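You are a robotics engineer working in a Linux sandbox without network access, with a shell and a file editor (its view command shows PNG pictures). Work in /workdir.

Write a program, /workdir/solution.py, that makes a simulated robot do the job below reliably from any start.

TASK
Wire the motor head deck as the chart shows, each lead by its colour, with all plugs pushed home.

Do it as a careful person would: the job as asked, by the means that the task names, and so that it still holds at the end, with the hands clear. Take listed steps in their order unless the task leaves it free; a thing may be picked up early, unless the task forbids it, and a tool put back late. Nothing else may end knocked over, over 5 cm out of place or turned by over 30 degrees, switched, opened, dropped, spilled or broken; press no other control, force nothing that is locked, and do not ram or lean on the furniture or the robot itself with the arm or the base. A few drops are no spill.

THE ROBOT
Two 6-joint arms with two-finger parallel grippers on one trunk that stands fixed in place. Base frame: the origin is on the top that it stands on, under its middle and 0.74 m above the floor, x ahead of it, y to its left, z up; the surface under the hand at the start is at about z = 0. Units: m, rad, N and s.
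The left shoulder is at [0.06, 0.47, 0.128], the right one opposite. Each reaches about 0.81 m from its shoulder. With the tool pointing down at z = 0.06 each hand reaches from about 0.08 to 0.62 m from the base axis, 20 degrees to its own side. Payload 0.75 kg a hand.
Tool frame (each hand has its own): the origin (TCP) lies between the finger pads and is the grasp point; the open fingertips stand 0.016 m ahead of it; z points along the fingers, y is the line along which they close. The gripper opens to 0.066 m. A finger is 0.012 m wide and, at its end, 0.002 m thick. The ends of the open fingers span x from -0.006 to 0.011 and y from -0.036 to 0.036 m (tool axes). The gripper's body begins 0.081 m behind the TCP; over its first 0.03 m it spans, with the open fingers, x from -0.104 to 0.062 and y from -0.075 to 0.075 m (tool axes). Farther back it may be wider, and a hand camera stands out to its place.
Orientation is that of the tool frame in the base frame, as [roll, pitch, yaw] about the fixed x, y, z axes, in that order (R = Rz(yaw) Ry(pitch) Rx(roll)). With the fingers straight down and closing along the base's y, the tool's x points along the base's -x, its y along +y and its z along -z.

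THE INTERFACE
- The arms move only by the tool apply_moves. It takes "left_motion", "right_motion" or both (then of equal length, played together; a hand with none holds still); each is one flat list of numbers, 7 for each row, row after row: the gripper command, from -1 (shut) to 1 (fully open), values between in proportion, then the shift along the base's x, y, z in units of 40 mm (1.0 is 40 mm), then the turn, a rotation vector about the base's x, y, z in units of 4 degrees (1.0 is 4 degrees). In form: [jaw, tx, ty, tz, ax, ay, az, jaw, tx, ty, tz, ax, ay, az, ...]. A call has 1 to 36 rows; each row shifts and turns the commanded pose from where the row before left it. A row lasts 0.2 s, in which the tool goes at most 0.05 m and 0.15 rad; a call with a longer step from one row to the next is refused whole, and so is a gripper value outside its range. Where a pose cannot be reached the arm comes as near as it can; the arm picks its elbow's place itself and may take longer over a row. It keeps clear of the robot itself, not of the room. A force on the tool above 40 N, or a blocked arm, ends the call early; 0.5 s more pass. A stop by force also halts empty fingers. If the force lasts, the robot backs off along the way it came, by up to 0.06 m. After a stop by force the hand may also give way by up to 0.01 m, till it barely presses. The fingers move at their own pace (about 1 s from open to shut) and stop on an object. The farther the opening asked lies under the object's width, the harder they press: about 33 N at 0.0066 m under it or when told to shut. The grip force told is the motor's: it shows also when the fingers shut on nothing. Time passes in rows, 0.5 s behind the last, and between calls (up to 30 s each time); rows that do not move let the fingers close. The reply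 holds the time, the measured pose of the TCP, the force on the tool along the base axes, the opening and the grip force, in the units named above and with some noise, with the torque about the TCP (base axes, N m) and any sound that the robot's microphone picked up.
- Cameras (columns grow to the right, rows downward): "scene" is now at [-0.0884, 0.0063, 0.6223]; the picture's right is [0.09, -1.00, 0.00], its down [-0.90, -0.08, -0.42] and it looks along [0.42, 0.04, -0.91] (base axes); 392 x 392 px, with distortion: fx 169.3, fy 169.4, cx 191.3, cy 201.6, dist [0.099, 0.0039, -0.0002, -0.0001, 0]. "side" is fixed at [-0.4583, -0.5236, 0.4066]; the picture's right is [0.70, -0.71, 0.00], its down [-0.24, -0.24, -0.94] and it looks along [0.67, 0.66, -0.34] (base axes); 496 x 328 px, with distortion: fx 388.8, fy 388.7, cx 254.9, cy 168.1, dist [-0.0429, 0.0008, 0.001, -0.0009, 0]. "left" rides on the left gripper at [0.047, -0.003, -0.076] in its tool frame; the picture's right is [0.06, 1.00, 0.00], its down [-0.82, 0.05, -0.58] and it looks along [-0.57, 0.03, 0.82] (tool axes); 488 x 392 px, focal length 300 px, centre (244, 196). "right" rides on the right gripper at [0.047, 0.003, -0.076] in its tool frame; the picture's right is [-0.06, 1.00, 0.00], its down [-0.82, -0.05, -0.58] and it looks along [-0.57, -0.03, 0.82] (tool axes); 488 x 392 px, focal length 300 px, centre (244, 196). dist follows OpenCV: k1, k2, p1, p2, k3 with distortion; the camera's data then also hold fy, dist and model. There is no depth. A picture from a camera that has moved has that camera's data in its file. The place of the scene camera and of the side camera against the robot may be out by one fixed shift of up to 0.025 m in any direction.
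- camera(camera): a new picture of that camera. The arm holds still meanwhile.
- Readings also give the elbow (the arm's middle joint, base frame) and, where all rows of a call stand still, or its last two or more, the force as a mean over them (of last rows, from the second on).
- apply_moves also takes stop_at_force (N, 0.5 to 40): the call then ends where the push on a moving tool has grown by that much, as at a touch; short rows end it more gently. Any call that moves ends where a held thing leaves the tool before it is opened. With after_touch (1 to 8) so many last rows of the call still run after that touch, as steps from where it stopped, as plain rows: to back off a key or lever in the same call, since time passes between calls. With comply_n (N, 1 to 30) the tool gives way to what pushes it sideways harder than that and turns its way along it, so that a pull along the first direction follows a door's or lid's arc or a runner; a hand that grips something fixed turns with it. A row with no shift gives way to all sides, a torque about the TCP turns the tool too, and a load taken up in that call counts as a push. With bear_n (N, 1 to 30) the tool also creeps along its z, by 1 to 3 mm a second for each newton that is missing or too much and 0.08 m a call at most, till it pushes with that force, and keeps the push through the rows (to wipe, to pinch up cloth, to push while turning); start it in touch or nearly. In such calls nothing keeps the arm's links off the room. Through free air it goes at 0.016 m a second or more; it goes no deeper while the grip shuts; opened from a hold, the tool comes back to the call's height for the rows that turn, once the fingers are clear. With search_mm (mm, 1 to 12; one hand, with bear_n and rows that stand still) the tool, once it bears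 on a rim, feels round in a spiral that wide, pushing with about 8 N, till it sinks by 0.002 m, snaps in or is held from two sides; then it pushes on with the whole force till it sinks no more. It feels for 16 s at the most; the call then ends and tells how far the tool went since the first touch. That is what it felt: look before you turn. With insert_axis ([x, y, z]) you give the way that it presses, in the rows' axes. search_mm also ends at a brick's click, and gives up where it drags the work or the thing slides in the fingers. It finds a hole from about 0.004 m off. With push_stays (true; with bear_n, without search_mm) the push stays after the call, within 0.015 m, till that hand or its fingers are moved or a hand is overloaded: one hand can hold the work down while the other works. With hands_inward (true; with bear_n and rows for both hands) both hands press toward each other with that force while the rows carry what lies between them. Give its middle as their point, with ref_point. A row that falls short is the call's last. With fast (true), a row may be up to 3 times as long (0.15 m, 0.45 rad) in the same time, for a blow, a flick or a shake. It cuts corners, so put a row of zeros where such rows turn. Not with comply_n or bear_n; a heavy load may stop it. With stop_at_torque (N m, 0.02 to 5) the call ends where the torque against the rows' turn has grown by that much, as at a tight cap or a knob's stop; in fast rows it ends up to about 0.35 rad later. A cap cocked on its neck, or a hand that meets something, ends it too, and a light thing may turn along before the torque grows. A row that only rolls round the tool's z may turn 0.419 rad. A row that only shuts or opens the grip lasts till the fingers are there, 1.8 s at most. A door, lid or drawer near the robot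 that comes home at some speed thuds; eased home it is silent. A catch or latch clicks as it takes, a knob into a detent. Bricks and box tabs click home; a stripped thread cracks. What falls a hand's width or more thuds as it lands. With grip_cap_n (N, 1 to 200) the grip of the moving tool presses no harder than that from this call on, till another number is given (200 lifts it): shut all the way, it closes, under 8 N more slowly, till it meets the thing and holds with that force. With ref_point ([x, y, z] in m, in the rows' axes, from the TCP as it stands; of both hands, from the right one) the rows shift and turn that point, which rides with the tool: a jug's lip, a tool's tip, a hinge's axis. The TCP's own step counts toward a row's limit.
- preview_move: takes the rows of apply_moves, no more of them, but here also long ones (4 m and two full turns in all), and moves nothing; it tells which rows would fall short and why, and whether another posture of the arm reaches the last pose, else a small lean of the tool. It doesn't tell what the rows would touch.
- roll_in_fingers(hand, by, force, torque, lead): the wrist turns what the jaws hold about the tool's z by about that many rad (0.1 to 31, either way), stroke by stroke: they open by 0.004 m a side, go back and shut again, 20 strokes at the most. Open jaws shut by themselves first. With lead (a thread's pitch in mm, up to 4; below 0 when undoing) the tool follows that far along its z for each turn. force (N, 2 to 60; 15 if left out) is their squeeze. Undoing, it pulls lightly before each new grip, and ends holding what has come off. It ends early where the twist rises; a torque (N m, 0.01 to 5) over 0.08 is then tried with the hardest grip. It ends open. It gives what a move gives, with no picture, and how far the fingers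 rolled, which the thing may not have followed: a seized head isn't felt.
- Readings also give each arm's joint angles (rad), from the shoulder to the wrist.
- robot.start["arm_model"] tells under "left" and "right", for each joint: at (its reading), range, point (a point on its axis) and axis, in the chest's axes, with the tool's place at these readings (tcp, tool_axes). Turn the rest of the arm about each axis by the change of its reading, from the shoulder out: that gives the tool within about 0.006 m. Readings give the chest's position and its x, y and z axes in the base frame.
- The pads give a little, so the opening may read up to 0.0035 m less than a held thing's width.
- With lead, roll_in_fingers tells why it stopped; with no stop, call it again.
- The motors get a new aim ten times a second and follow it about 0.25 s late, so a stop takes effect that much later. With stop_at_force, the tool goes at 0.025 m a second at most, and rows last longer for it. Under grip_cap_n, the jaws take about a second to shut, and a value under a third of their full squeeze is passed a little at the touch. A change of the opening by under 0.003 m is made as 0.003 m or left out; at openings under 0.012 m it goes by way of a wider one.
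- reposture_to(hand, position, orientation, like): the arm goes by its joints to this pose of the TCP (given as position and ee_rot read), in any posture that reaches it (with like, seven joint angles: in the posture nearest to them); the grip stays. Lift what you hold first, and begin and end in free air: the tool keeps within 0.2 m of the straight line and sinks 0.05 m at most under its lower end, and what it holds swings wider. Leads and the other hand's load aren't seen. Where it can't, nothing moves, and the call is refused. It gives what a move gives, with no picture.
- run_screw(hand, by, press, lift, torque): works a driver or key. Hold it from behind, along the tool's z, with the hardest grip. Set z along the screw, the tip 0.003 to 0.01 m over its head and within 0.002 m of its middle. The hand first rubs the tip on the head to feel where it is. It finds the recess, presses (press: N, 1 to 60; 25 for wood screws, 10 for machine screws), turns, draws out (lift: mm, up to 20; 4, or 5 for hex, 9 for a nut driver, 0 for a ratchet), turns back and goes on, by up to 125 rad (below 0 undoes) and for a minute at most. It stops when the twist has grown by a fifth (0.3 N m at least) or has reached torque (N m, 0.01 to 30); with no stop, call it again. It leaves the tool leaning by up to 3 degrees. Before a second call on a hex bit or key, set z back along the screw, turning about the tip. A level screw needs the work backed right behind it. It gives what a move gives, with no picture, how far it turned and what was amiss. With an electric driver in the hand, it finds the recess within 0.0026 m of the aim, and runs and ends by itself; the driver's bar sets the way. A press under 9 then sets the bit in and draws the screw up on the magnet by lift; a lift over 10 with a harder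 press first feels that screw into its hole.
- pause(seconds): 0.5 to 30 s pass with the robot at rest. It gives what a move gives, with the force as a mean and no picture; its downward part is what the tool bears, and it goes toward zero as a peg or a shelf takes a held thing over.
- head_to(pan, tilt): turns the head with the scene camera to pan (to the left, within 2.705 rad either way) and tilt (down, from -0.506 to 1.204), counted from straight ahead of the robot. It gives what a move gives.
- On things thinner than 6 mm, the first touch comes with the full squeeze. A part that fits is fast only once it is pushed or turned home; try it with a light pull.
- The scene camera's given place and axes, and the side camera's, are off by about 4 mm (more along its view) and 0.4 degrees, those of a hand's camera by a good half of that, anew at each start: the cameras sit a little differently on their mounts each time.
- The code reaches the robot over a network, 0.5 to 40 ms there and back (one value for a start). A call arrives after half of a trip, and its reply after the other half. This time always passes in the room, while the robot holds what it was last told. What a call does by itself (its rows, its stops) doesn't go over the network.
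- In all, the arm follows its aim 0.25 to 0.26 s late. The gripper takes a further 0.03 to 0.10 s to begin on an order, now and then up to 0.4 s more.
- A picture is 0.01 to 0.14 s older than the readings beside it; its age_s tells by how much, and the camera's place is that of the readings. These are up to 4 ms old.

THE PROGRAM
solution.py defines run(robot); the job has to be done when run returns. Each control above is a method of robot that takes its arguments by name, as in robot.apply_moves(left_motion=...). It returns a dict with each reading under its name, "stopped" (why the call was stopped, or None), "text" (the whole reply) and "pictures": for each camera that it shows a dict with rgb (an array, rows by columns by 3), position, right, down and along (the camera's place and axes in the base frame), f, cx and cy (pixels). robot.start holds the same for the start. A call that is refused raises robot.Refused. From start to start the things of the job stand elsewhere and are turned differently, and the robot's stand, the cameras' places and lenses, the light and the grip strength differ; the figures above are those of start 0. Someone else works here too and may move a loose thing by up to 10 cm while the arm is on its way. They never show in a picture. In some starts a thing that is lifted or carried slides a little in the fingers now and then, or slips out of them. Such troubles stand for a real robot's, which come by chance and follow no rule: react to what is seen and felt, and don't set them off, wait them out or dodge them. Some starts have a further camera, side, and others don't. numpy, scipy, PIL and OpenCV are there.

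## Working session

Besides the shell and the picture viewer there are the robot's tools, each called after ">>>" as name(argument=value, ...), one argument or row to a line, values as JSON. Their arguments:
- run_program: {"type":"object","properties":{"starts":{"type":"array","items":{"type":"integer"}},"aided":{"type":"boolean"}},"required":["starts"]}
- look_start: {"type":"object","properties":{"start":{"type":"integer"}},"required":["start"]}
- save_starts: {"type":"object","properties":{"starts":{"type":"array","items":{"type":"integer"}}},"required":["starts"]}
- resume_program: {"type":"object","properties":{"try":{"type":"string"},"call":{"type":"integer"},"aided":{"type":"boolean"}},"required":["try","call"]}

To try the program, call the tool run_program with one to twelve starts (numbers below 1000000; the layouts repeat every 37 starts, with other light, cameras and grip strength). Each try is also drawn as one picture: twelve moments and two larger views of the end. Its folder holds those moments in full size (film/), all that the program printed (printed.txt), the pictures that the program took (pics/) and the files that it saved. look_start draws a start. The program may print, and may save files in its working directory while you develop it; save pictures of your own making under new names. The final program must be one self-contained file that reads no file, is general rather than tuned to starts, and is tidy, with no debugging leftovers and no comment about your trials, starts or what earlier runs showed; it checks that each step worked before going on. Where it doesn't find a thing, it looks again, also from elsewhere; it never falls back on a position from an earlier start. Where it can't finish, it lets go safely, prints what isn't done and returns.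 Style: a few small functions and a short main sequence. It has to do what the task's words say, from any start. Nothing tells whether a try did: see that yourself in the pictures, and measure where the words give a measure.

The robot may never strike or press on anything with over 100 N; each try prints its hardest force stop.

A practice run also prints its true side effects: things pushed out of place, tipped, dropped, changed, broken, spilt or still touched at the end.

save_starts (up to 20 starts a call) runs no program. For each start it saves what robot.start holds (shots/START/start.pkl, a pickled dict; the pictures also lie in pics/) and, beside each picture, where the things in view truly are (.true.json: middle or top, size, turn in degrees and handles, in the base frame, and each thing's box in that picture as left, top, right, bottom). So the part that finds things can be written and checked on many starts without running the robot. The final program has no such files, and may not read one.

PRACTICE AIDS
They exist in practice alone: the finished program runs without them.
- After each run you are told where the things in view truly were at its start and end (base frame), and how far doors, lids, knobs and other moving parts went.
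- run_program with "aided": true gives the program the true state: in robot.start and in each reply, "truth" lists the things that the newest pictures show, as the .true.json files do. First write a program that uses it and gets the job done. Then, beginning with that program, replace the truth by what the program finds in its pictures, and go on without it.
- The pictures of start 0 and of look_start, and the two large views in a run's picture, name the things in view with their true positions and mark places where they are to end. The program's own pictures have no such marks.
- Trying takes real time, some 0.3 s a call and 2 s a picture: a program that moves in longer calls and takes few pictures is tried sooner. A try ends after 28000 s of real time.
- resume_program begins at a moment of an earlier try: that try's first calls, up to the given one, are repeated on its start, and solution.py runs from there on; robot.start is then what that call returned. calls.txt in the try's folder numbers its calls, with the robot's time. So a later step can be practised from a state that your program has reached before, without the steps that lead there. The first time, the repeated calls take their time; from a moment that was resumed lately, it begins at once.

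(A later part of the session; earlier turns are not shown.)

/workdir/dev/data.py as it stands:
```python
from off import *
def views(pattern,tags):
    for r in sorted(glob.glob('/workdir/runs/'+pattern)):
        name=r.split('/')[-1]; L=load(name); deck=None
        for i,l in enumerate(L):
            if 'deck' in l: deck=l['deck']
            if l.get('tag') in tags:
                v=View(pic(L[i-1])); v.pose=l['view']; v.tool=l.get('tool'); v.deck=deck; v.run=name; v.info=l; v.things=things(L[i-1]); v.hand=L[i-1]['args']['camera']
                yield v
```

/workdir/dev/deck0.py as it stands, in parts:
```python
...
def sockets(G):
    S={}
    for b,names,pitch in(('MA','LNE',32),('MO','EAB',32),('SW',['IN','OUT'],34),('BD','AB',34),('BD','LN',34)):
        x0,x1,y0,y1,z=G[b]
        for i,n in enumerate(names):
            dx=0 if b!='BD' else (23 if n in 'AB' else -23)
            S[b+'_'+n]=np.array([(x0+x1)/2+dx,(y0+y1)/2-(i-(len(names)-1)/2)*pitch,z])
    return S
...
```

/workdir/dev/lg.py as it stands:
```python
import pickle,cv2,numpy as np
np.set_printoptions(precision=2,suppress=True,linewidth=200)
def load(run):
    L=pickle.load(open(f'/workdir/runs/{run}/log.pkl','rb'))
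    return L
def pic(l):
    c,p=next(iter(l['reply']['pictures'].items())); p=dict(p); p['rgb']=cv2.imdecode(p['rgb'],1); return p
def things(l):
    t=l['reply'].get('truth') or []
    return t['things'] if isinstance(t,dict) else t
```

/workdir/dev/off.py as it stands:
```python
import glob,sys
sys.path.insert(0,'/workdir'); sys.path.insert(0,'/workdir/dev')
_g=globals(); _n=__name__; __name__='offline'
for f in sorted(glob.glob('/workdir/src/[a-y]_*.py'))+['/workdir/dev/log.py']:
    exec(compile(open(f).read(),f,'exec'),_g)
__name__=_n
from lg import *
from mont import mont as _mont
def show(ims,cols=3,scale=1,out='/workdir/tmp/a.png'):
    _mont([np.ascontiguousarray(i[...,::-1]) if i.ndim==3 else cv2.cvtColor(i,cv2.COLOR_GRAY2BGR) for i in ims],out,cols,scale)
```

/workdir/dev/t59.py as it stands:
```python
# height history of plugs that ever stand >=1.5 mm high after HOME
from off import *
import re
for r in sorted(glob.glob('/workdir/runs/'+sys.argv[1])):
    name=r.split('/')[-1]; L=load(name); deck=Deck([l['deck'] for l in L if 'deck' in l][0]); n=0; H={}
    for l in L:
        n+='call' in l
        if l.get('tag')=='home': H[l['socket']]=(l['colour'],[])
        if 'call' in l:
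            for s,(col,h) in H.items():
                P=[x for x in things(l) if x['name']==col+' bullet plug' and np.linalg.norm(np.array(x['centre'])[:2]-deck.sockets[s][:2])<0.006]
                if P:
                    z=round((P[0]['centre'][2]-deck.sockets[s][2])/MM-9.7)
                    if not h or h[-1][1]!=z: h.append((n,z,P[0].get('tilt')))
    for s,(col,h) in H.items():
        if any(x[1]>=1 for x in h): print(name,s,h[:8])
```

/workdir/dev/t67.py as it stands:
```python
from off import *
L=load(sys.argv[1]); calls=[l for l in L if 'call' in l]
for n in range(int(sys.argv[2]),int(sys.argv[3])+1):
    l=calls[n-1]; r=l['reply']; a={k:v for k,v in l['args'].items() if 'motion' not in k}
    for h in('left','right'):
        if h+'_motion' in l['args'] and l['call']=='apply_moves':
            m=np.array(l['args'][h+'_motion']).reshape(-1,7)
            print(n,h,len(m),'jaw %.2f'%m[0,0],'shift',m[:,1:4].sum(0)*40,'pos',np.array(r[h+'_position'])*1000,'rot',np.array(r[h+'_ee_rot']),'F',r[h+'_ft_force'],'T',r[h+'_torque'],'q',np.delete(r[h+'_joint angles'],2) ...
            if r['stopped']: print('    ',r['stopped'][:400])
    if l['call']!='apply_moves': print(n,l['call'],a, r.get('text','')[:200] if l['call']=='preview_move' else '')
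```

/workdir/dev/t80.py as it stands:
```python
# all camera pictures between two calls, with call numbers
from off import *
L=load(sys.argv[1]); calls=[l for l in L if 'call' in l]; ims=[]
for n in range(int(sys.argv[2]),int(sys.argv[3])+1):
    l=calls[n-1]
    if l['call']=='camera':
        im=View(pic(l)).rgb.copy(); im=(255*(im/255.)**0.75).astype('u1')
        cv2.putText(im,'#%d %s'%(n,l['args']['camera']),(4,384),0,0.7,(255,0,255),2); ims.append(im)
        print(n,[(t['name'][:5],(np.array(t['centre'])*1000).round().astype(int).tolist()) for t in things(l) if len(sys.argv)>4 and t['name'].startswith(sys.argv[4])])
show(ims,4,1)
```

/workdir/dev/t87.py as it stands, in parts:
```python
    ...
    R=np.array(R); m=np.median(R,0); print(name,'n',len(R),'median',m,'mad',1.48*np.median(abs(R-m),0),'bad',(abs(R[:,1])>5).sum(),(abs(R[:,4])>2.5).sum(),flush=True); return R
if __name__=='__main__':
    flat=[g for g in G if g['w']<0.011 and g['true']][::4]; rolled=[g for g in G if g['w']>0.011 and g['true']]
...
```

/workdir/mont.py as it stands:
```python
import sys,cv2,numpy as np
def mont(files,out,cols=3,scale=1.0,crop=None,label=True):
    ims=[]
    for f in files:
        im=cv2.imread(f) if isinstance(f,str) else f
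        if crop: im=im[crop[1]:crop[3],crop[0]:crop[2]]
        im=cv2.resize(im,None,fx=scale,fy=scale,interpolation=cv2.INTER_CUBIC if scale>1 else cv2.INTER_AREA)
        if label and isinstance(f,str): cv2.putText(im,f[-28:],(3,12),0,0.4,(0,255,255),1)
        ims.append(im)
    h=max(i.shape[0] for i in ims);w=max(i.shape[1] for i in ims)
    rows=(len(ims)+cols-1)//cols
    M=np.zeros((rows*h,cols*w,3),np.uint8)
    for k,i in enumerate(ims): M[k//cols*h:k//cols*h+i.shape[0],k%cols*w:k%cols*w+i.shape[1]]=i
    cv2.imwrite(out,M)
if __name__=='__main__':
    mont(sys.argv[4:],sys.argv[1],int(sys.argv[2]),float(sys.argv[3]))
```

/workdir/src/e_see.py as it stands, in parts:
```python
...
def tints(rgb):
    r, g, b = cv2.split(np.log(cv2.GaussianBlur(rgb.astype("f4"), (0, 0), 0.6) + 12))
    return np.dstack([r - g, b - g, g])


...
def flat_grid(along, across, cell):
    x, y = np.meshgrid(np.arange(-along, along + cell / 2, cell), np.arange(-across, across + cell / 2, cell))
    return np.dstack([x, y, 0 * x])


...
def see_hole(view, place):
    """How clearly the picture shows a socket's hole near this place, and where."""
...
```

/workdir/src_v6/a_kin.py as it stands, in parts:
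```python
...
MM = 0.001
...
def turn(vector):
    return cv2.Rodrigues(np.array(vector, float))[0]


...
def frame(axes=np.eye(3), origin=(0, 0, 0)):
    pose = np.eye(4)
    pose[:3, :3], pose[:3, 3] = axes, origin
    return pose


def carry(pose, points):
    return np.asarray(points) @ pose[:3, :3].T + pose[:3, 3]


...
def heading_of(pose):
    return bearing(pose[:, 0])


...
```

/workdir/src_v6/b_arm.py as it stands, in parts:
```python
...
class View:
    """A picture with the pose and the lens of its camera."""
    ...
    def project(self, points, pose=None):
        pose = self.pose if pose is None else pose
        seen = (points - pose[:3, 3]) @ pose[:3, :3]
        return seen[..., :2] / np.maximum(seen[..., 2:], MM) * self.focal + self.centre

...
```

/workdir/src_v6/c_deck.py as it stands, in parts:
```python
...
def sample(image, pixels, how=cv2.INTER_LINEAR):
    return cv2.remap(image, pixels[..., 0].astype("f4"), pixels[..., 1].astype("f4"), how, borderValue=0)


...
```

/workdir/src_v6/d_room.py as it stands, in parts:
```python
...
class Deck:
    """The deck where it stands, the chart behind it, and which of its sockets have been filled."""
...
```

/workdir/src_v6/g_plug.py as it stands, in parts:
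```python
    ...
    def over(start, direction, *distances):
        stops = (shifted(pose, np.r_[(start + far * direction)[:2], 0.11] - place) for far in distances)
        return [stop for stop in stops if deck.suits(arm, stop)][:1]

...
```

View /workdir/tmp/a.png

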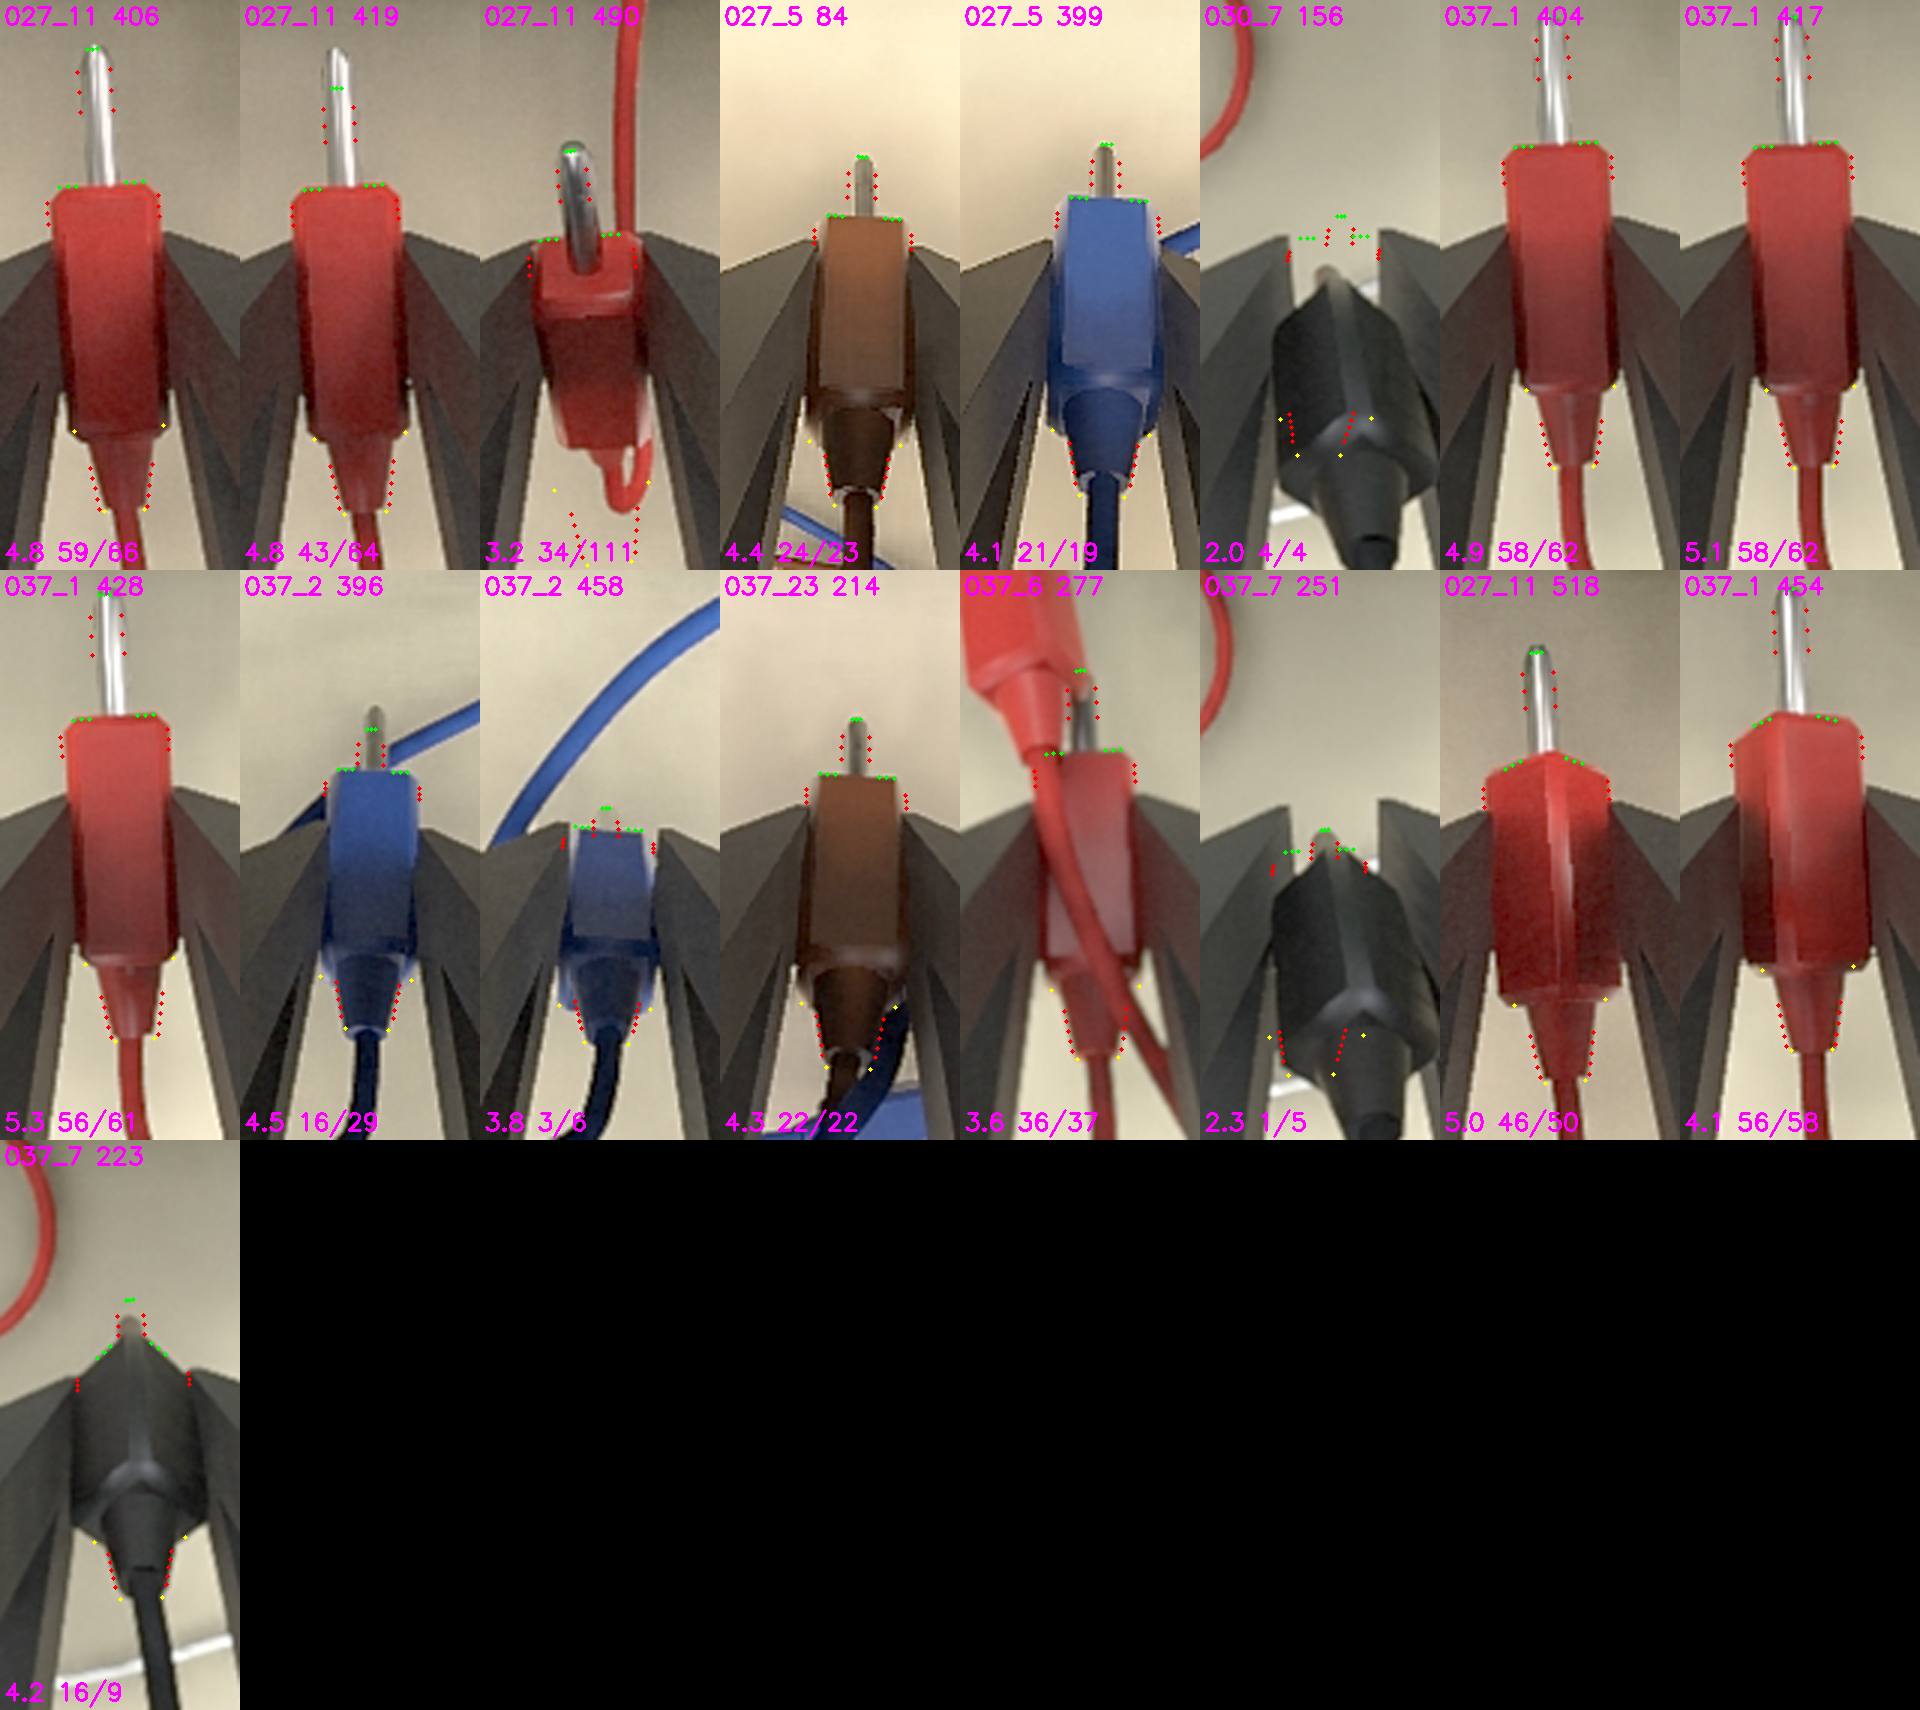

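```bash
cd /workdir; p(){ echo "--- $1"; awk -F'#' -v a=$2 -v b=$3 '{split($2,w," "); if (w[1]>=a && w[1]<=b) print}' runs/$1/notes.txt | cut -c1-200; }; p 037_start1 383 492 | grep -v -e push -e probe; cd dev; python3 t67.py 037_start1 396 402 | cut -c1-250; python3 t80.py 037_start1 385 420
```

```text
--- 037_start1
 509.7 #387 lane [-72. -79. -86.] [  19.87 -227.13]
 509.7 #387 ===== red MOTOR A misses 0
 509.7 #387 survey red [(0.94, [17.0, -262.0], -56, 0.0)]
 515.4 #391 red hover 0.94 [-0.47 -0.19] -56
 518.5 #395 down [-0.1   0.26 -0.18] lean 30
 519.9 #396 width 9.9
 530.6 #401 swing -72 [-7.12 -2.31 -6.64] [ 4.6  1.  -1.7]
 534.0 #406 held 5.0 slant 56 slid [1.17 0.43 0.9 ] true slant 62 dz 1.0
 535.4 #408 held 4.9 slant 58 slid [0.97 0.43 1.74] true slant 62 dz 2.1
 541.7 #414 swing -79 [-3.65 -1.79 -2.53] [ 4.1  2.  -0.2]
 544.6 #419 held 5.1 slant 58 slid [0.97 0.43 1.74] true slant 62 dz 2.3
 550.8 #425 swing -86 [-3.65  1.56 -4.96] [2.  0.6 1. ]
 554.2 #430 held 5.3 slant 56 slid [0.72 0.58 1.57] true slant 61 dz 1.9
 562.6 #433 TROUBLE the plug does not sit in the fingers as needed
 566.1 #435 lane [-72. -79. -86.] [  19.87 -227.13]
 566.1 #435 ===== red MOTOR A misses 1
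 566.1 #435 survey red [(0.89, [40.0, -239.0], -171, 0.0)]
 568.2 #439 red hover 0.87 [ 0.82 -2.22] -171
 572.8 #445 down [-0.13  0.08 -3.42] lean 8
 574.1 #446 width 12.200000000000001
 582.8 #451 swing -72 [-7.22 -0.23 -9.68] [ 4.6  0.5 -1.7]
 586.2 #456 held 4.3 slant 54 slid [-0.72  0.61  5.01] true slant 58 dz 0.4
 587.6 #458 held 4.2 slant 54 slid [-0.72  0.36  5.01] true slant 58 dz 0.8
 589.4 #460 held 4.2 slant 54 slid [-0.72  0.36  5.01] true slant 58 dz 0.9
 589.4 #460 route -20
 589.4 #460 beyond [30]
 608.3 #465 over MOTOR A 0.98 [ 2. -2.] (array([370., 160.,  92.]), -165.0, 4)
 628.9 #484    !  [('heard', 'snap')]
 631.4 #488 HOME (array([370., 156.,  64.]), -158.0, 1)
396 right 3 jaw -1.00 shift [0. 0. 0.] pos [ 346.2 -152.6   13.1] rot [ 3.13 -0.48 -0.95] F [-0.2, 1.7, 5.6] T [-0.06, 0.13, 0.03] q [ 1.03  0.55  1.6  -0.46  1.25 -0.96] {}
397 right 1 jaw -1.00 shift [ 1.84  5.   41.62] pos [ 345.  -153.6   40.6] rot [ 3.12 -0.48 -0.94] F [0.6, -0.3, -2.0] T [0.03, -0.08, 0.0] q [ 1.03  0.5   1.58 -0.45  1.31 -0.99] {}
398 right 28 jaw -1.00 shift [47.9  79.65 11.22] pos [395.1 -66.1  62.2] rot [-3.13  0.16  1.93] F [0.8, 0.4, 1.6] T [-0.01, -0.03, 0.05] q [ 0.93  0.74  0.99 -0.13  1.5   2.15] {}
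399 right 2 jaw -1.00 shift [ -5.66   5.05 -26.71] pos [391.5 -63.6  35.3] rot [-3.13  0.17  1.93] F [0.8, 1.4, 0.8] T [0.01, 0.03, 0.04] q [ 0.94  0.77  1.04 -0.14  1.44  2.18] {}
400 right 1 jaw -1.00 shift [0. 0. 0.] pos [391.6 -63.4  34.8] rot [-3.14  0.17  1.93] F [-0.1, 0.3, 0.5] T [-0.03, 0.06, -0.03] q [ 0.94  0.77  1.04 -0.14  1.43  2.18] {'grip_cap_n': 8}
401 right 5 jaw -1.00 shift [-2.54 12.9  13.33] pos [393.7 -60.8  30.9] rot [-3.12  0.1   1.91] F [4.6, 1.0, -1.7] T [-0.25, 0.04, 0.05] q [ 0.91  0.76  1.05 -0.07  1.39  2.16] {}
402 right 1 jaw -1.00 shift [  6.42 -12.56  -1.4 ] pos [393.5 -64.   32.7] rot [-3.13  0.08  1.92] F [4.4, 5.3, -1.3] T [-0.04, 0.03, -0.03] q [ 0.91  0.74  1.09 -0.07  1.36  2.14] {'grip_cap_n': 200}
387 []
391 []
404 []
406 []
408 []
417 []
419 []
```

View /workdir/tmp/a.png

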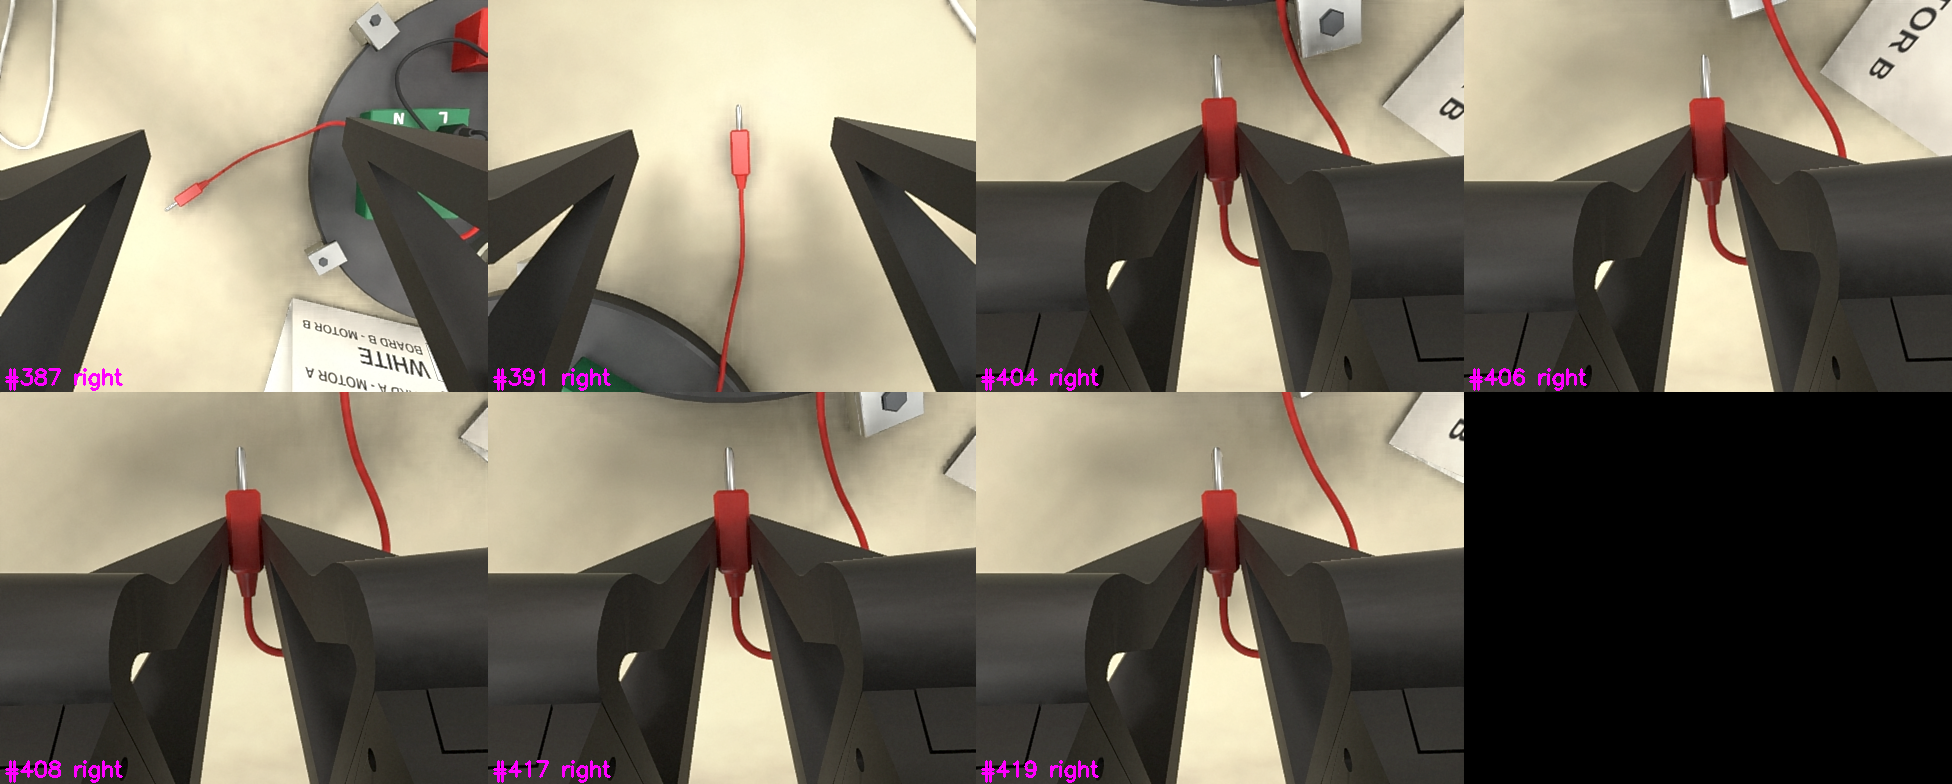

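```bash
cd /workdir; p(){ echo "--- $1"; awk -F'#' -v a=$2 -v b=$3 '{split($2,w," "); if (w[1]>=a && w[1]<=b) print}' runs/$1/notes.txt | cut -c1-250; }; p 037_start9 66 112; cd dev; python3 t59.py '037_start9';  python3 t80.py 037_start9 84 122
```

```text
--- 037_start9
  87.1 #66 {'brown': [-111.0, 170.0], 'black': [-169.0, -197.0], 'blue': [-118.0, 313.0], 'green': [-2.0, 380.0], 'red': [60.0, -307.0], 'white': [-1.0, -387.0]}
  99.8 #68 lane [121. 100.  93.] [-96.36 206.64]
  99.8 #68 ===== brown MAINS L misses 0
  99.8 #68 survey brown []
 101.6 #70 survey brown [(0.95, [-144.0, 220.0], 156, 0.0), (0.94, [-139.0, 182.0], 157, 0.0)]
 103.5 #74 brown hover 0.95 [-0.74  0.28] 158
 106.7 #78 down [-0.74  1.23 -0.59] lean 30
 108.0 #79 width 10.0
 119.2 #84 swing 121 [2.72 0.66 1.22] [ 0.2 -0.1 -0.1]
 122.5 #89 held 5.5 slant 22 slid [ 0.84 -0.26 -0.93] true slant 22 dz -1.2
 122.5 #89 route -70
 141.7 #96 over MAINS L 0.58 [-0.4 -0.8] (array([199., 103.,  78.]), 131.0, 1)
 152.5 #103 probe YES [ 0.03 -0.84 -0.13] [-1.36  0.35 -3.85] [-2.21 -1.66  4.4 ] [-1.56  0.3  -7.08] [-0.27 -2.01  4.8 ] (array([198., 104.,  57.]), 131.0, 1)
 153.2 #104 push [-0. -0. -8.] [ -1.21  -0.74 -11.61] [-0.5  3.2 15.8]
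 154.0 #105    !  [('heard', 'snap')]
 154.0 #105 push [ -0.25   1.6  -15.  ] [ -1.16  -1.06 -12.4 ] [-2.   3.7 20.4]
 154.7 #106 push [ -1.25   3.45 -22.  ] [ -1.44  -0.94 -12.71] [ 1.8 -2.2 27.4]
 155.4 #108 HOME (array([198., 104.,  51.]), 132.0, 1)
037_start9 MAINS L [(109, 2, 0)]
87 []
89 []
96 []
108 []
113 []
117 []
```

View /workdir/tmp/a.png

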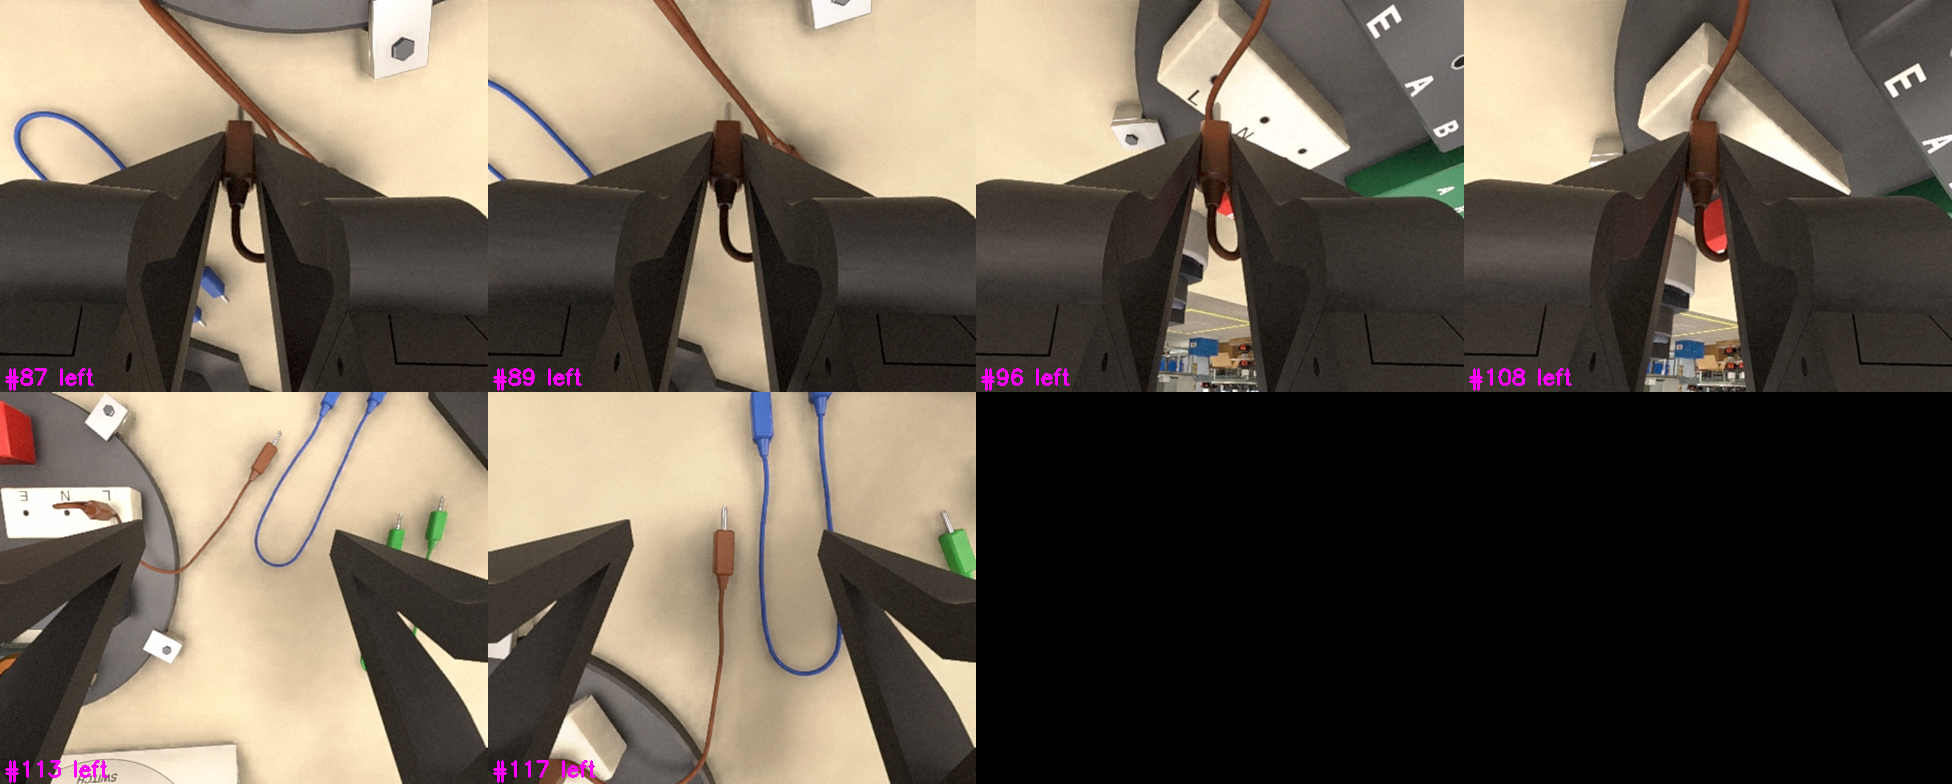

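```bash
cd /workdir/dev; cat t59.py; cat > t89.py <<'E'
# dataset: over views with outcome
from data import *
HOME={'MAINS':50,'BOARD':50,'SWITCH':54,'MOTOR':64}
out=[]
for r in sorted(glob.glob('/workdir/runs/02[79]_*')+glob.glob('/workdir/runs/03[07]_*')):
    name=r.split('/')[-1]
    try: L=load(name)
    except Exception: continue
    n=0; cur=None
    for i,l in enumerate(L):
        if 'call' in l: n+=1
        if 'deck' in l: deck=Deck(l['deck'])
        if l.get('tag')=='over':
            cur=dict(run=name,n=n,socket=l['socket'],colour=l['colour'],pic=next(iter(L[i-1]['reply']['pictures'].values())),pose=l['view'],tool=l['tool'],held=l['held'],place=deck.sockets[l['socket']],res='?',high=None); out.append(cur)
        if l.get('tag') in('home','failed') and cur:
            cur['res']=l['tag']; cur['after']=next(iter(L[i-1]['reply']['pictures'].values()))
            if l['tag']=='home':
                for k in L[i:i+14]:
                    if 'call' in k and k['call']=='camera' or k is L[min(i+13,len(L)-1)] and 'call' in k:
                        P=[t['centre'] for t in things(k) if t['name']==cur['colour']+' bullet plug' and np.linalg.norm((t['centre']-cur['place'])[:2])<0.007]
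                        if P: cur['high']=round(P[0][2]*1000)-HOME[cur['socket'].split()[0]]; break
pickle.dump(out,open('../tmp/over.pkl','wb')); print(len(out),[(o['run'],o['n'],o['socket'],o['high']) for o in out if (o['high'] or 0)>0], sum(o['high'] is None for o in out))
E
python3 t89.py
```

```text
# height history of plugs that ever stand >=1.5 mm high after HOME
from off import *
import re
for r in sorted(glob.glob('/workdir/runs/'+sys.argv[1])):
    name=r.split('/')[-1]; L=load(name); deck=Deck([l['deck'] for l in L if 'deck' in l][0]); n=0; H={}
    for l in L:
        n+='call' in l
        if l.get('tag')=='home': H[l['socket']]=(l['colour'],[])
        if 'call' in l:
            for s,(col,h) in H.items():
                P=[x for x in things(l) if x['name']==col+' bullet plug' and np.linalg.norm(np.array(x['centre'])[:2]-deck.sockets[s][:2])<0.006]
                if P:
                    z=round((P[0]['centre'][2]-deck.sockets[s][2])/MM-9.7)
                    if not h or h[-1][1]!=z: h.append((n,z,P[0].get('tilt')))
    for s,(col,h) in H.items():
        if any(x[1]>=1 for x in h): print(name,s,h[:8])
439 [('027_start10', 529, 'MOTOR A', 1), ('027_start12', 411, 'BOARD N', 1), ('027_start12', 672, 'MAINS E', 2), ('027_start4', 463, 'MAINS N', 1), ('027_start4', 502, 'BOARD N', 2), ('027_start7', 153, 'SWITCH IN', 2), ('027_start8', 601, 'MAINS E', 1), ('027_start9', 181, 'BOARD L', 2), ('027_start9', 442, 'MOTOR A', 1), ('029_start13', 138, 'BOARD N', 1), ('029_start15', 185, 'MAINS N', 2), ('029_start15', 348, 'MOTOR E', 1), ('029_start16', 468, 'BOARD N', 2), ('029_start16', 545, 'MAINS E', 2), ('029_start19', 319, 'SWITCH OUT', 2), ('030_start16', 152, 'MOTOR A', 2), ('030_start16', 516, 'MAINS E', 2), ('030_start7', 336, 'SWITCH IN', 2), ('030_start9',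 179, 'BOARD L', 2), ('037_start9', 96, 'MAINS L', 2)] 123
```

```bash
cd /workdir/dev; cat > t90.py <<'E'
from off import *
O=pickle.load(open('../tmp/over.pkl','rb'))
def prep(o):
    v=View(dict(o['pic'],rgb=cv2.imdecode(o['pic']['rgb'],1))); v.pose=o['pose']
    c,h=see_hole(v,o['place']); h=h if c>0.6 else o['place']
    return v,c,h,frame(turn(heading_of(o['tool'])*Z),h)
if __name__=='__main__':
    x,y,_=np.moveaxis(flat_grid(0.014,0.014,0.25*MM),2,0)/MM; r=np.hypot(x,y)
    zone=(r>3.8)&(r<7.5)&((x>0)|(abs(y)>2.5))
    for o in O:
        v,c,h,p=prep(o); o['c']=c
        at=v.project(carry(p,flat_grid(0.014,0.014,0.25*MM))); t=sample(tints(v.rgb),at); o['patch']=sample(v.rgb,at)
        d=np.linalg.norm((t-np.median(t[zone],0))/[0.25,0.25,0.6],axis=2); o['m']=(d>1)&zone; o['f']=o['m'].sum()/zone.sum()
    print(np.histogram([o['f'] for o in O],[0,0.01,0.03,0.05,0.08,0.12,0.16,0.2,0.3,1])[0])
    print([(o['run'],round(o['f'],2),round(float(o['c']),2)) for o in O if (o['high'] or 0)>1])
    ims=[]
    for o in sorted(O,key=lambda o:-o['f']-((o['high'] or 0)>1))[:72]:
        im=cv2.resize(np.rot90((255*(o['patch']/255.)**0.7).astype('u1')).copy(),(160,160))
        im=np.r_[im,np.zeros((40,160,3),'u1')]
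        cv2.putText(im,'%s #%d'%(o['run'].replace('start',''),o['n']),(2,175),0,0.55,(255,255,255),1); cv2.putText(im,'%.2f %s %s'%(o['f'],o['res'][:4],o['high']),(2,195),0,0.55,(255,0,0) if (o['high'] or 0)>1 else (255,255,255),2); ims.append(im)
    show(ims,12,1)
E
python3 t90.py
```

```text
[316  10   6   4   7  11   5  23  57]
[('027_start12', np.float64(0.53), 0.87), ('027_start4', np.float64(0.0), 0.94), ('027_start7', np.float64(0.0), 0.94), ('027_start9', np.float64(0.25), 0.98), ('029_start15', np.float64(0.0), 0.92), ('029_start16', np.float64(0.0), 0.97), ('029_start16', np.float64(0.37), 0.54), ('029_start19', np.float64(0.2), 0.62), ('030_start16', np.float64(0.0), 0.95), ('030_start16', np.float64(0.23), 0.78), ('030_start7', np.float64(0.01), 0.94), ('030_start9', np.float64(0.31), 0.8), ('037_start9', np.float64(0.13), 0.58)]
```

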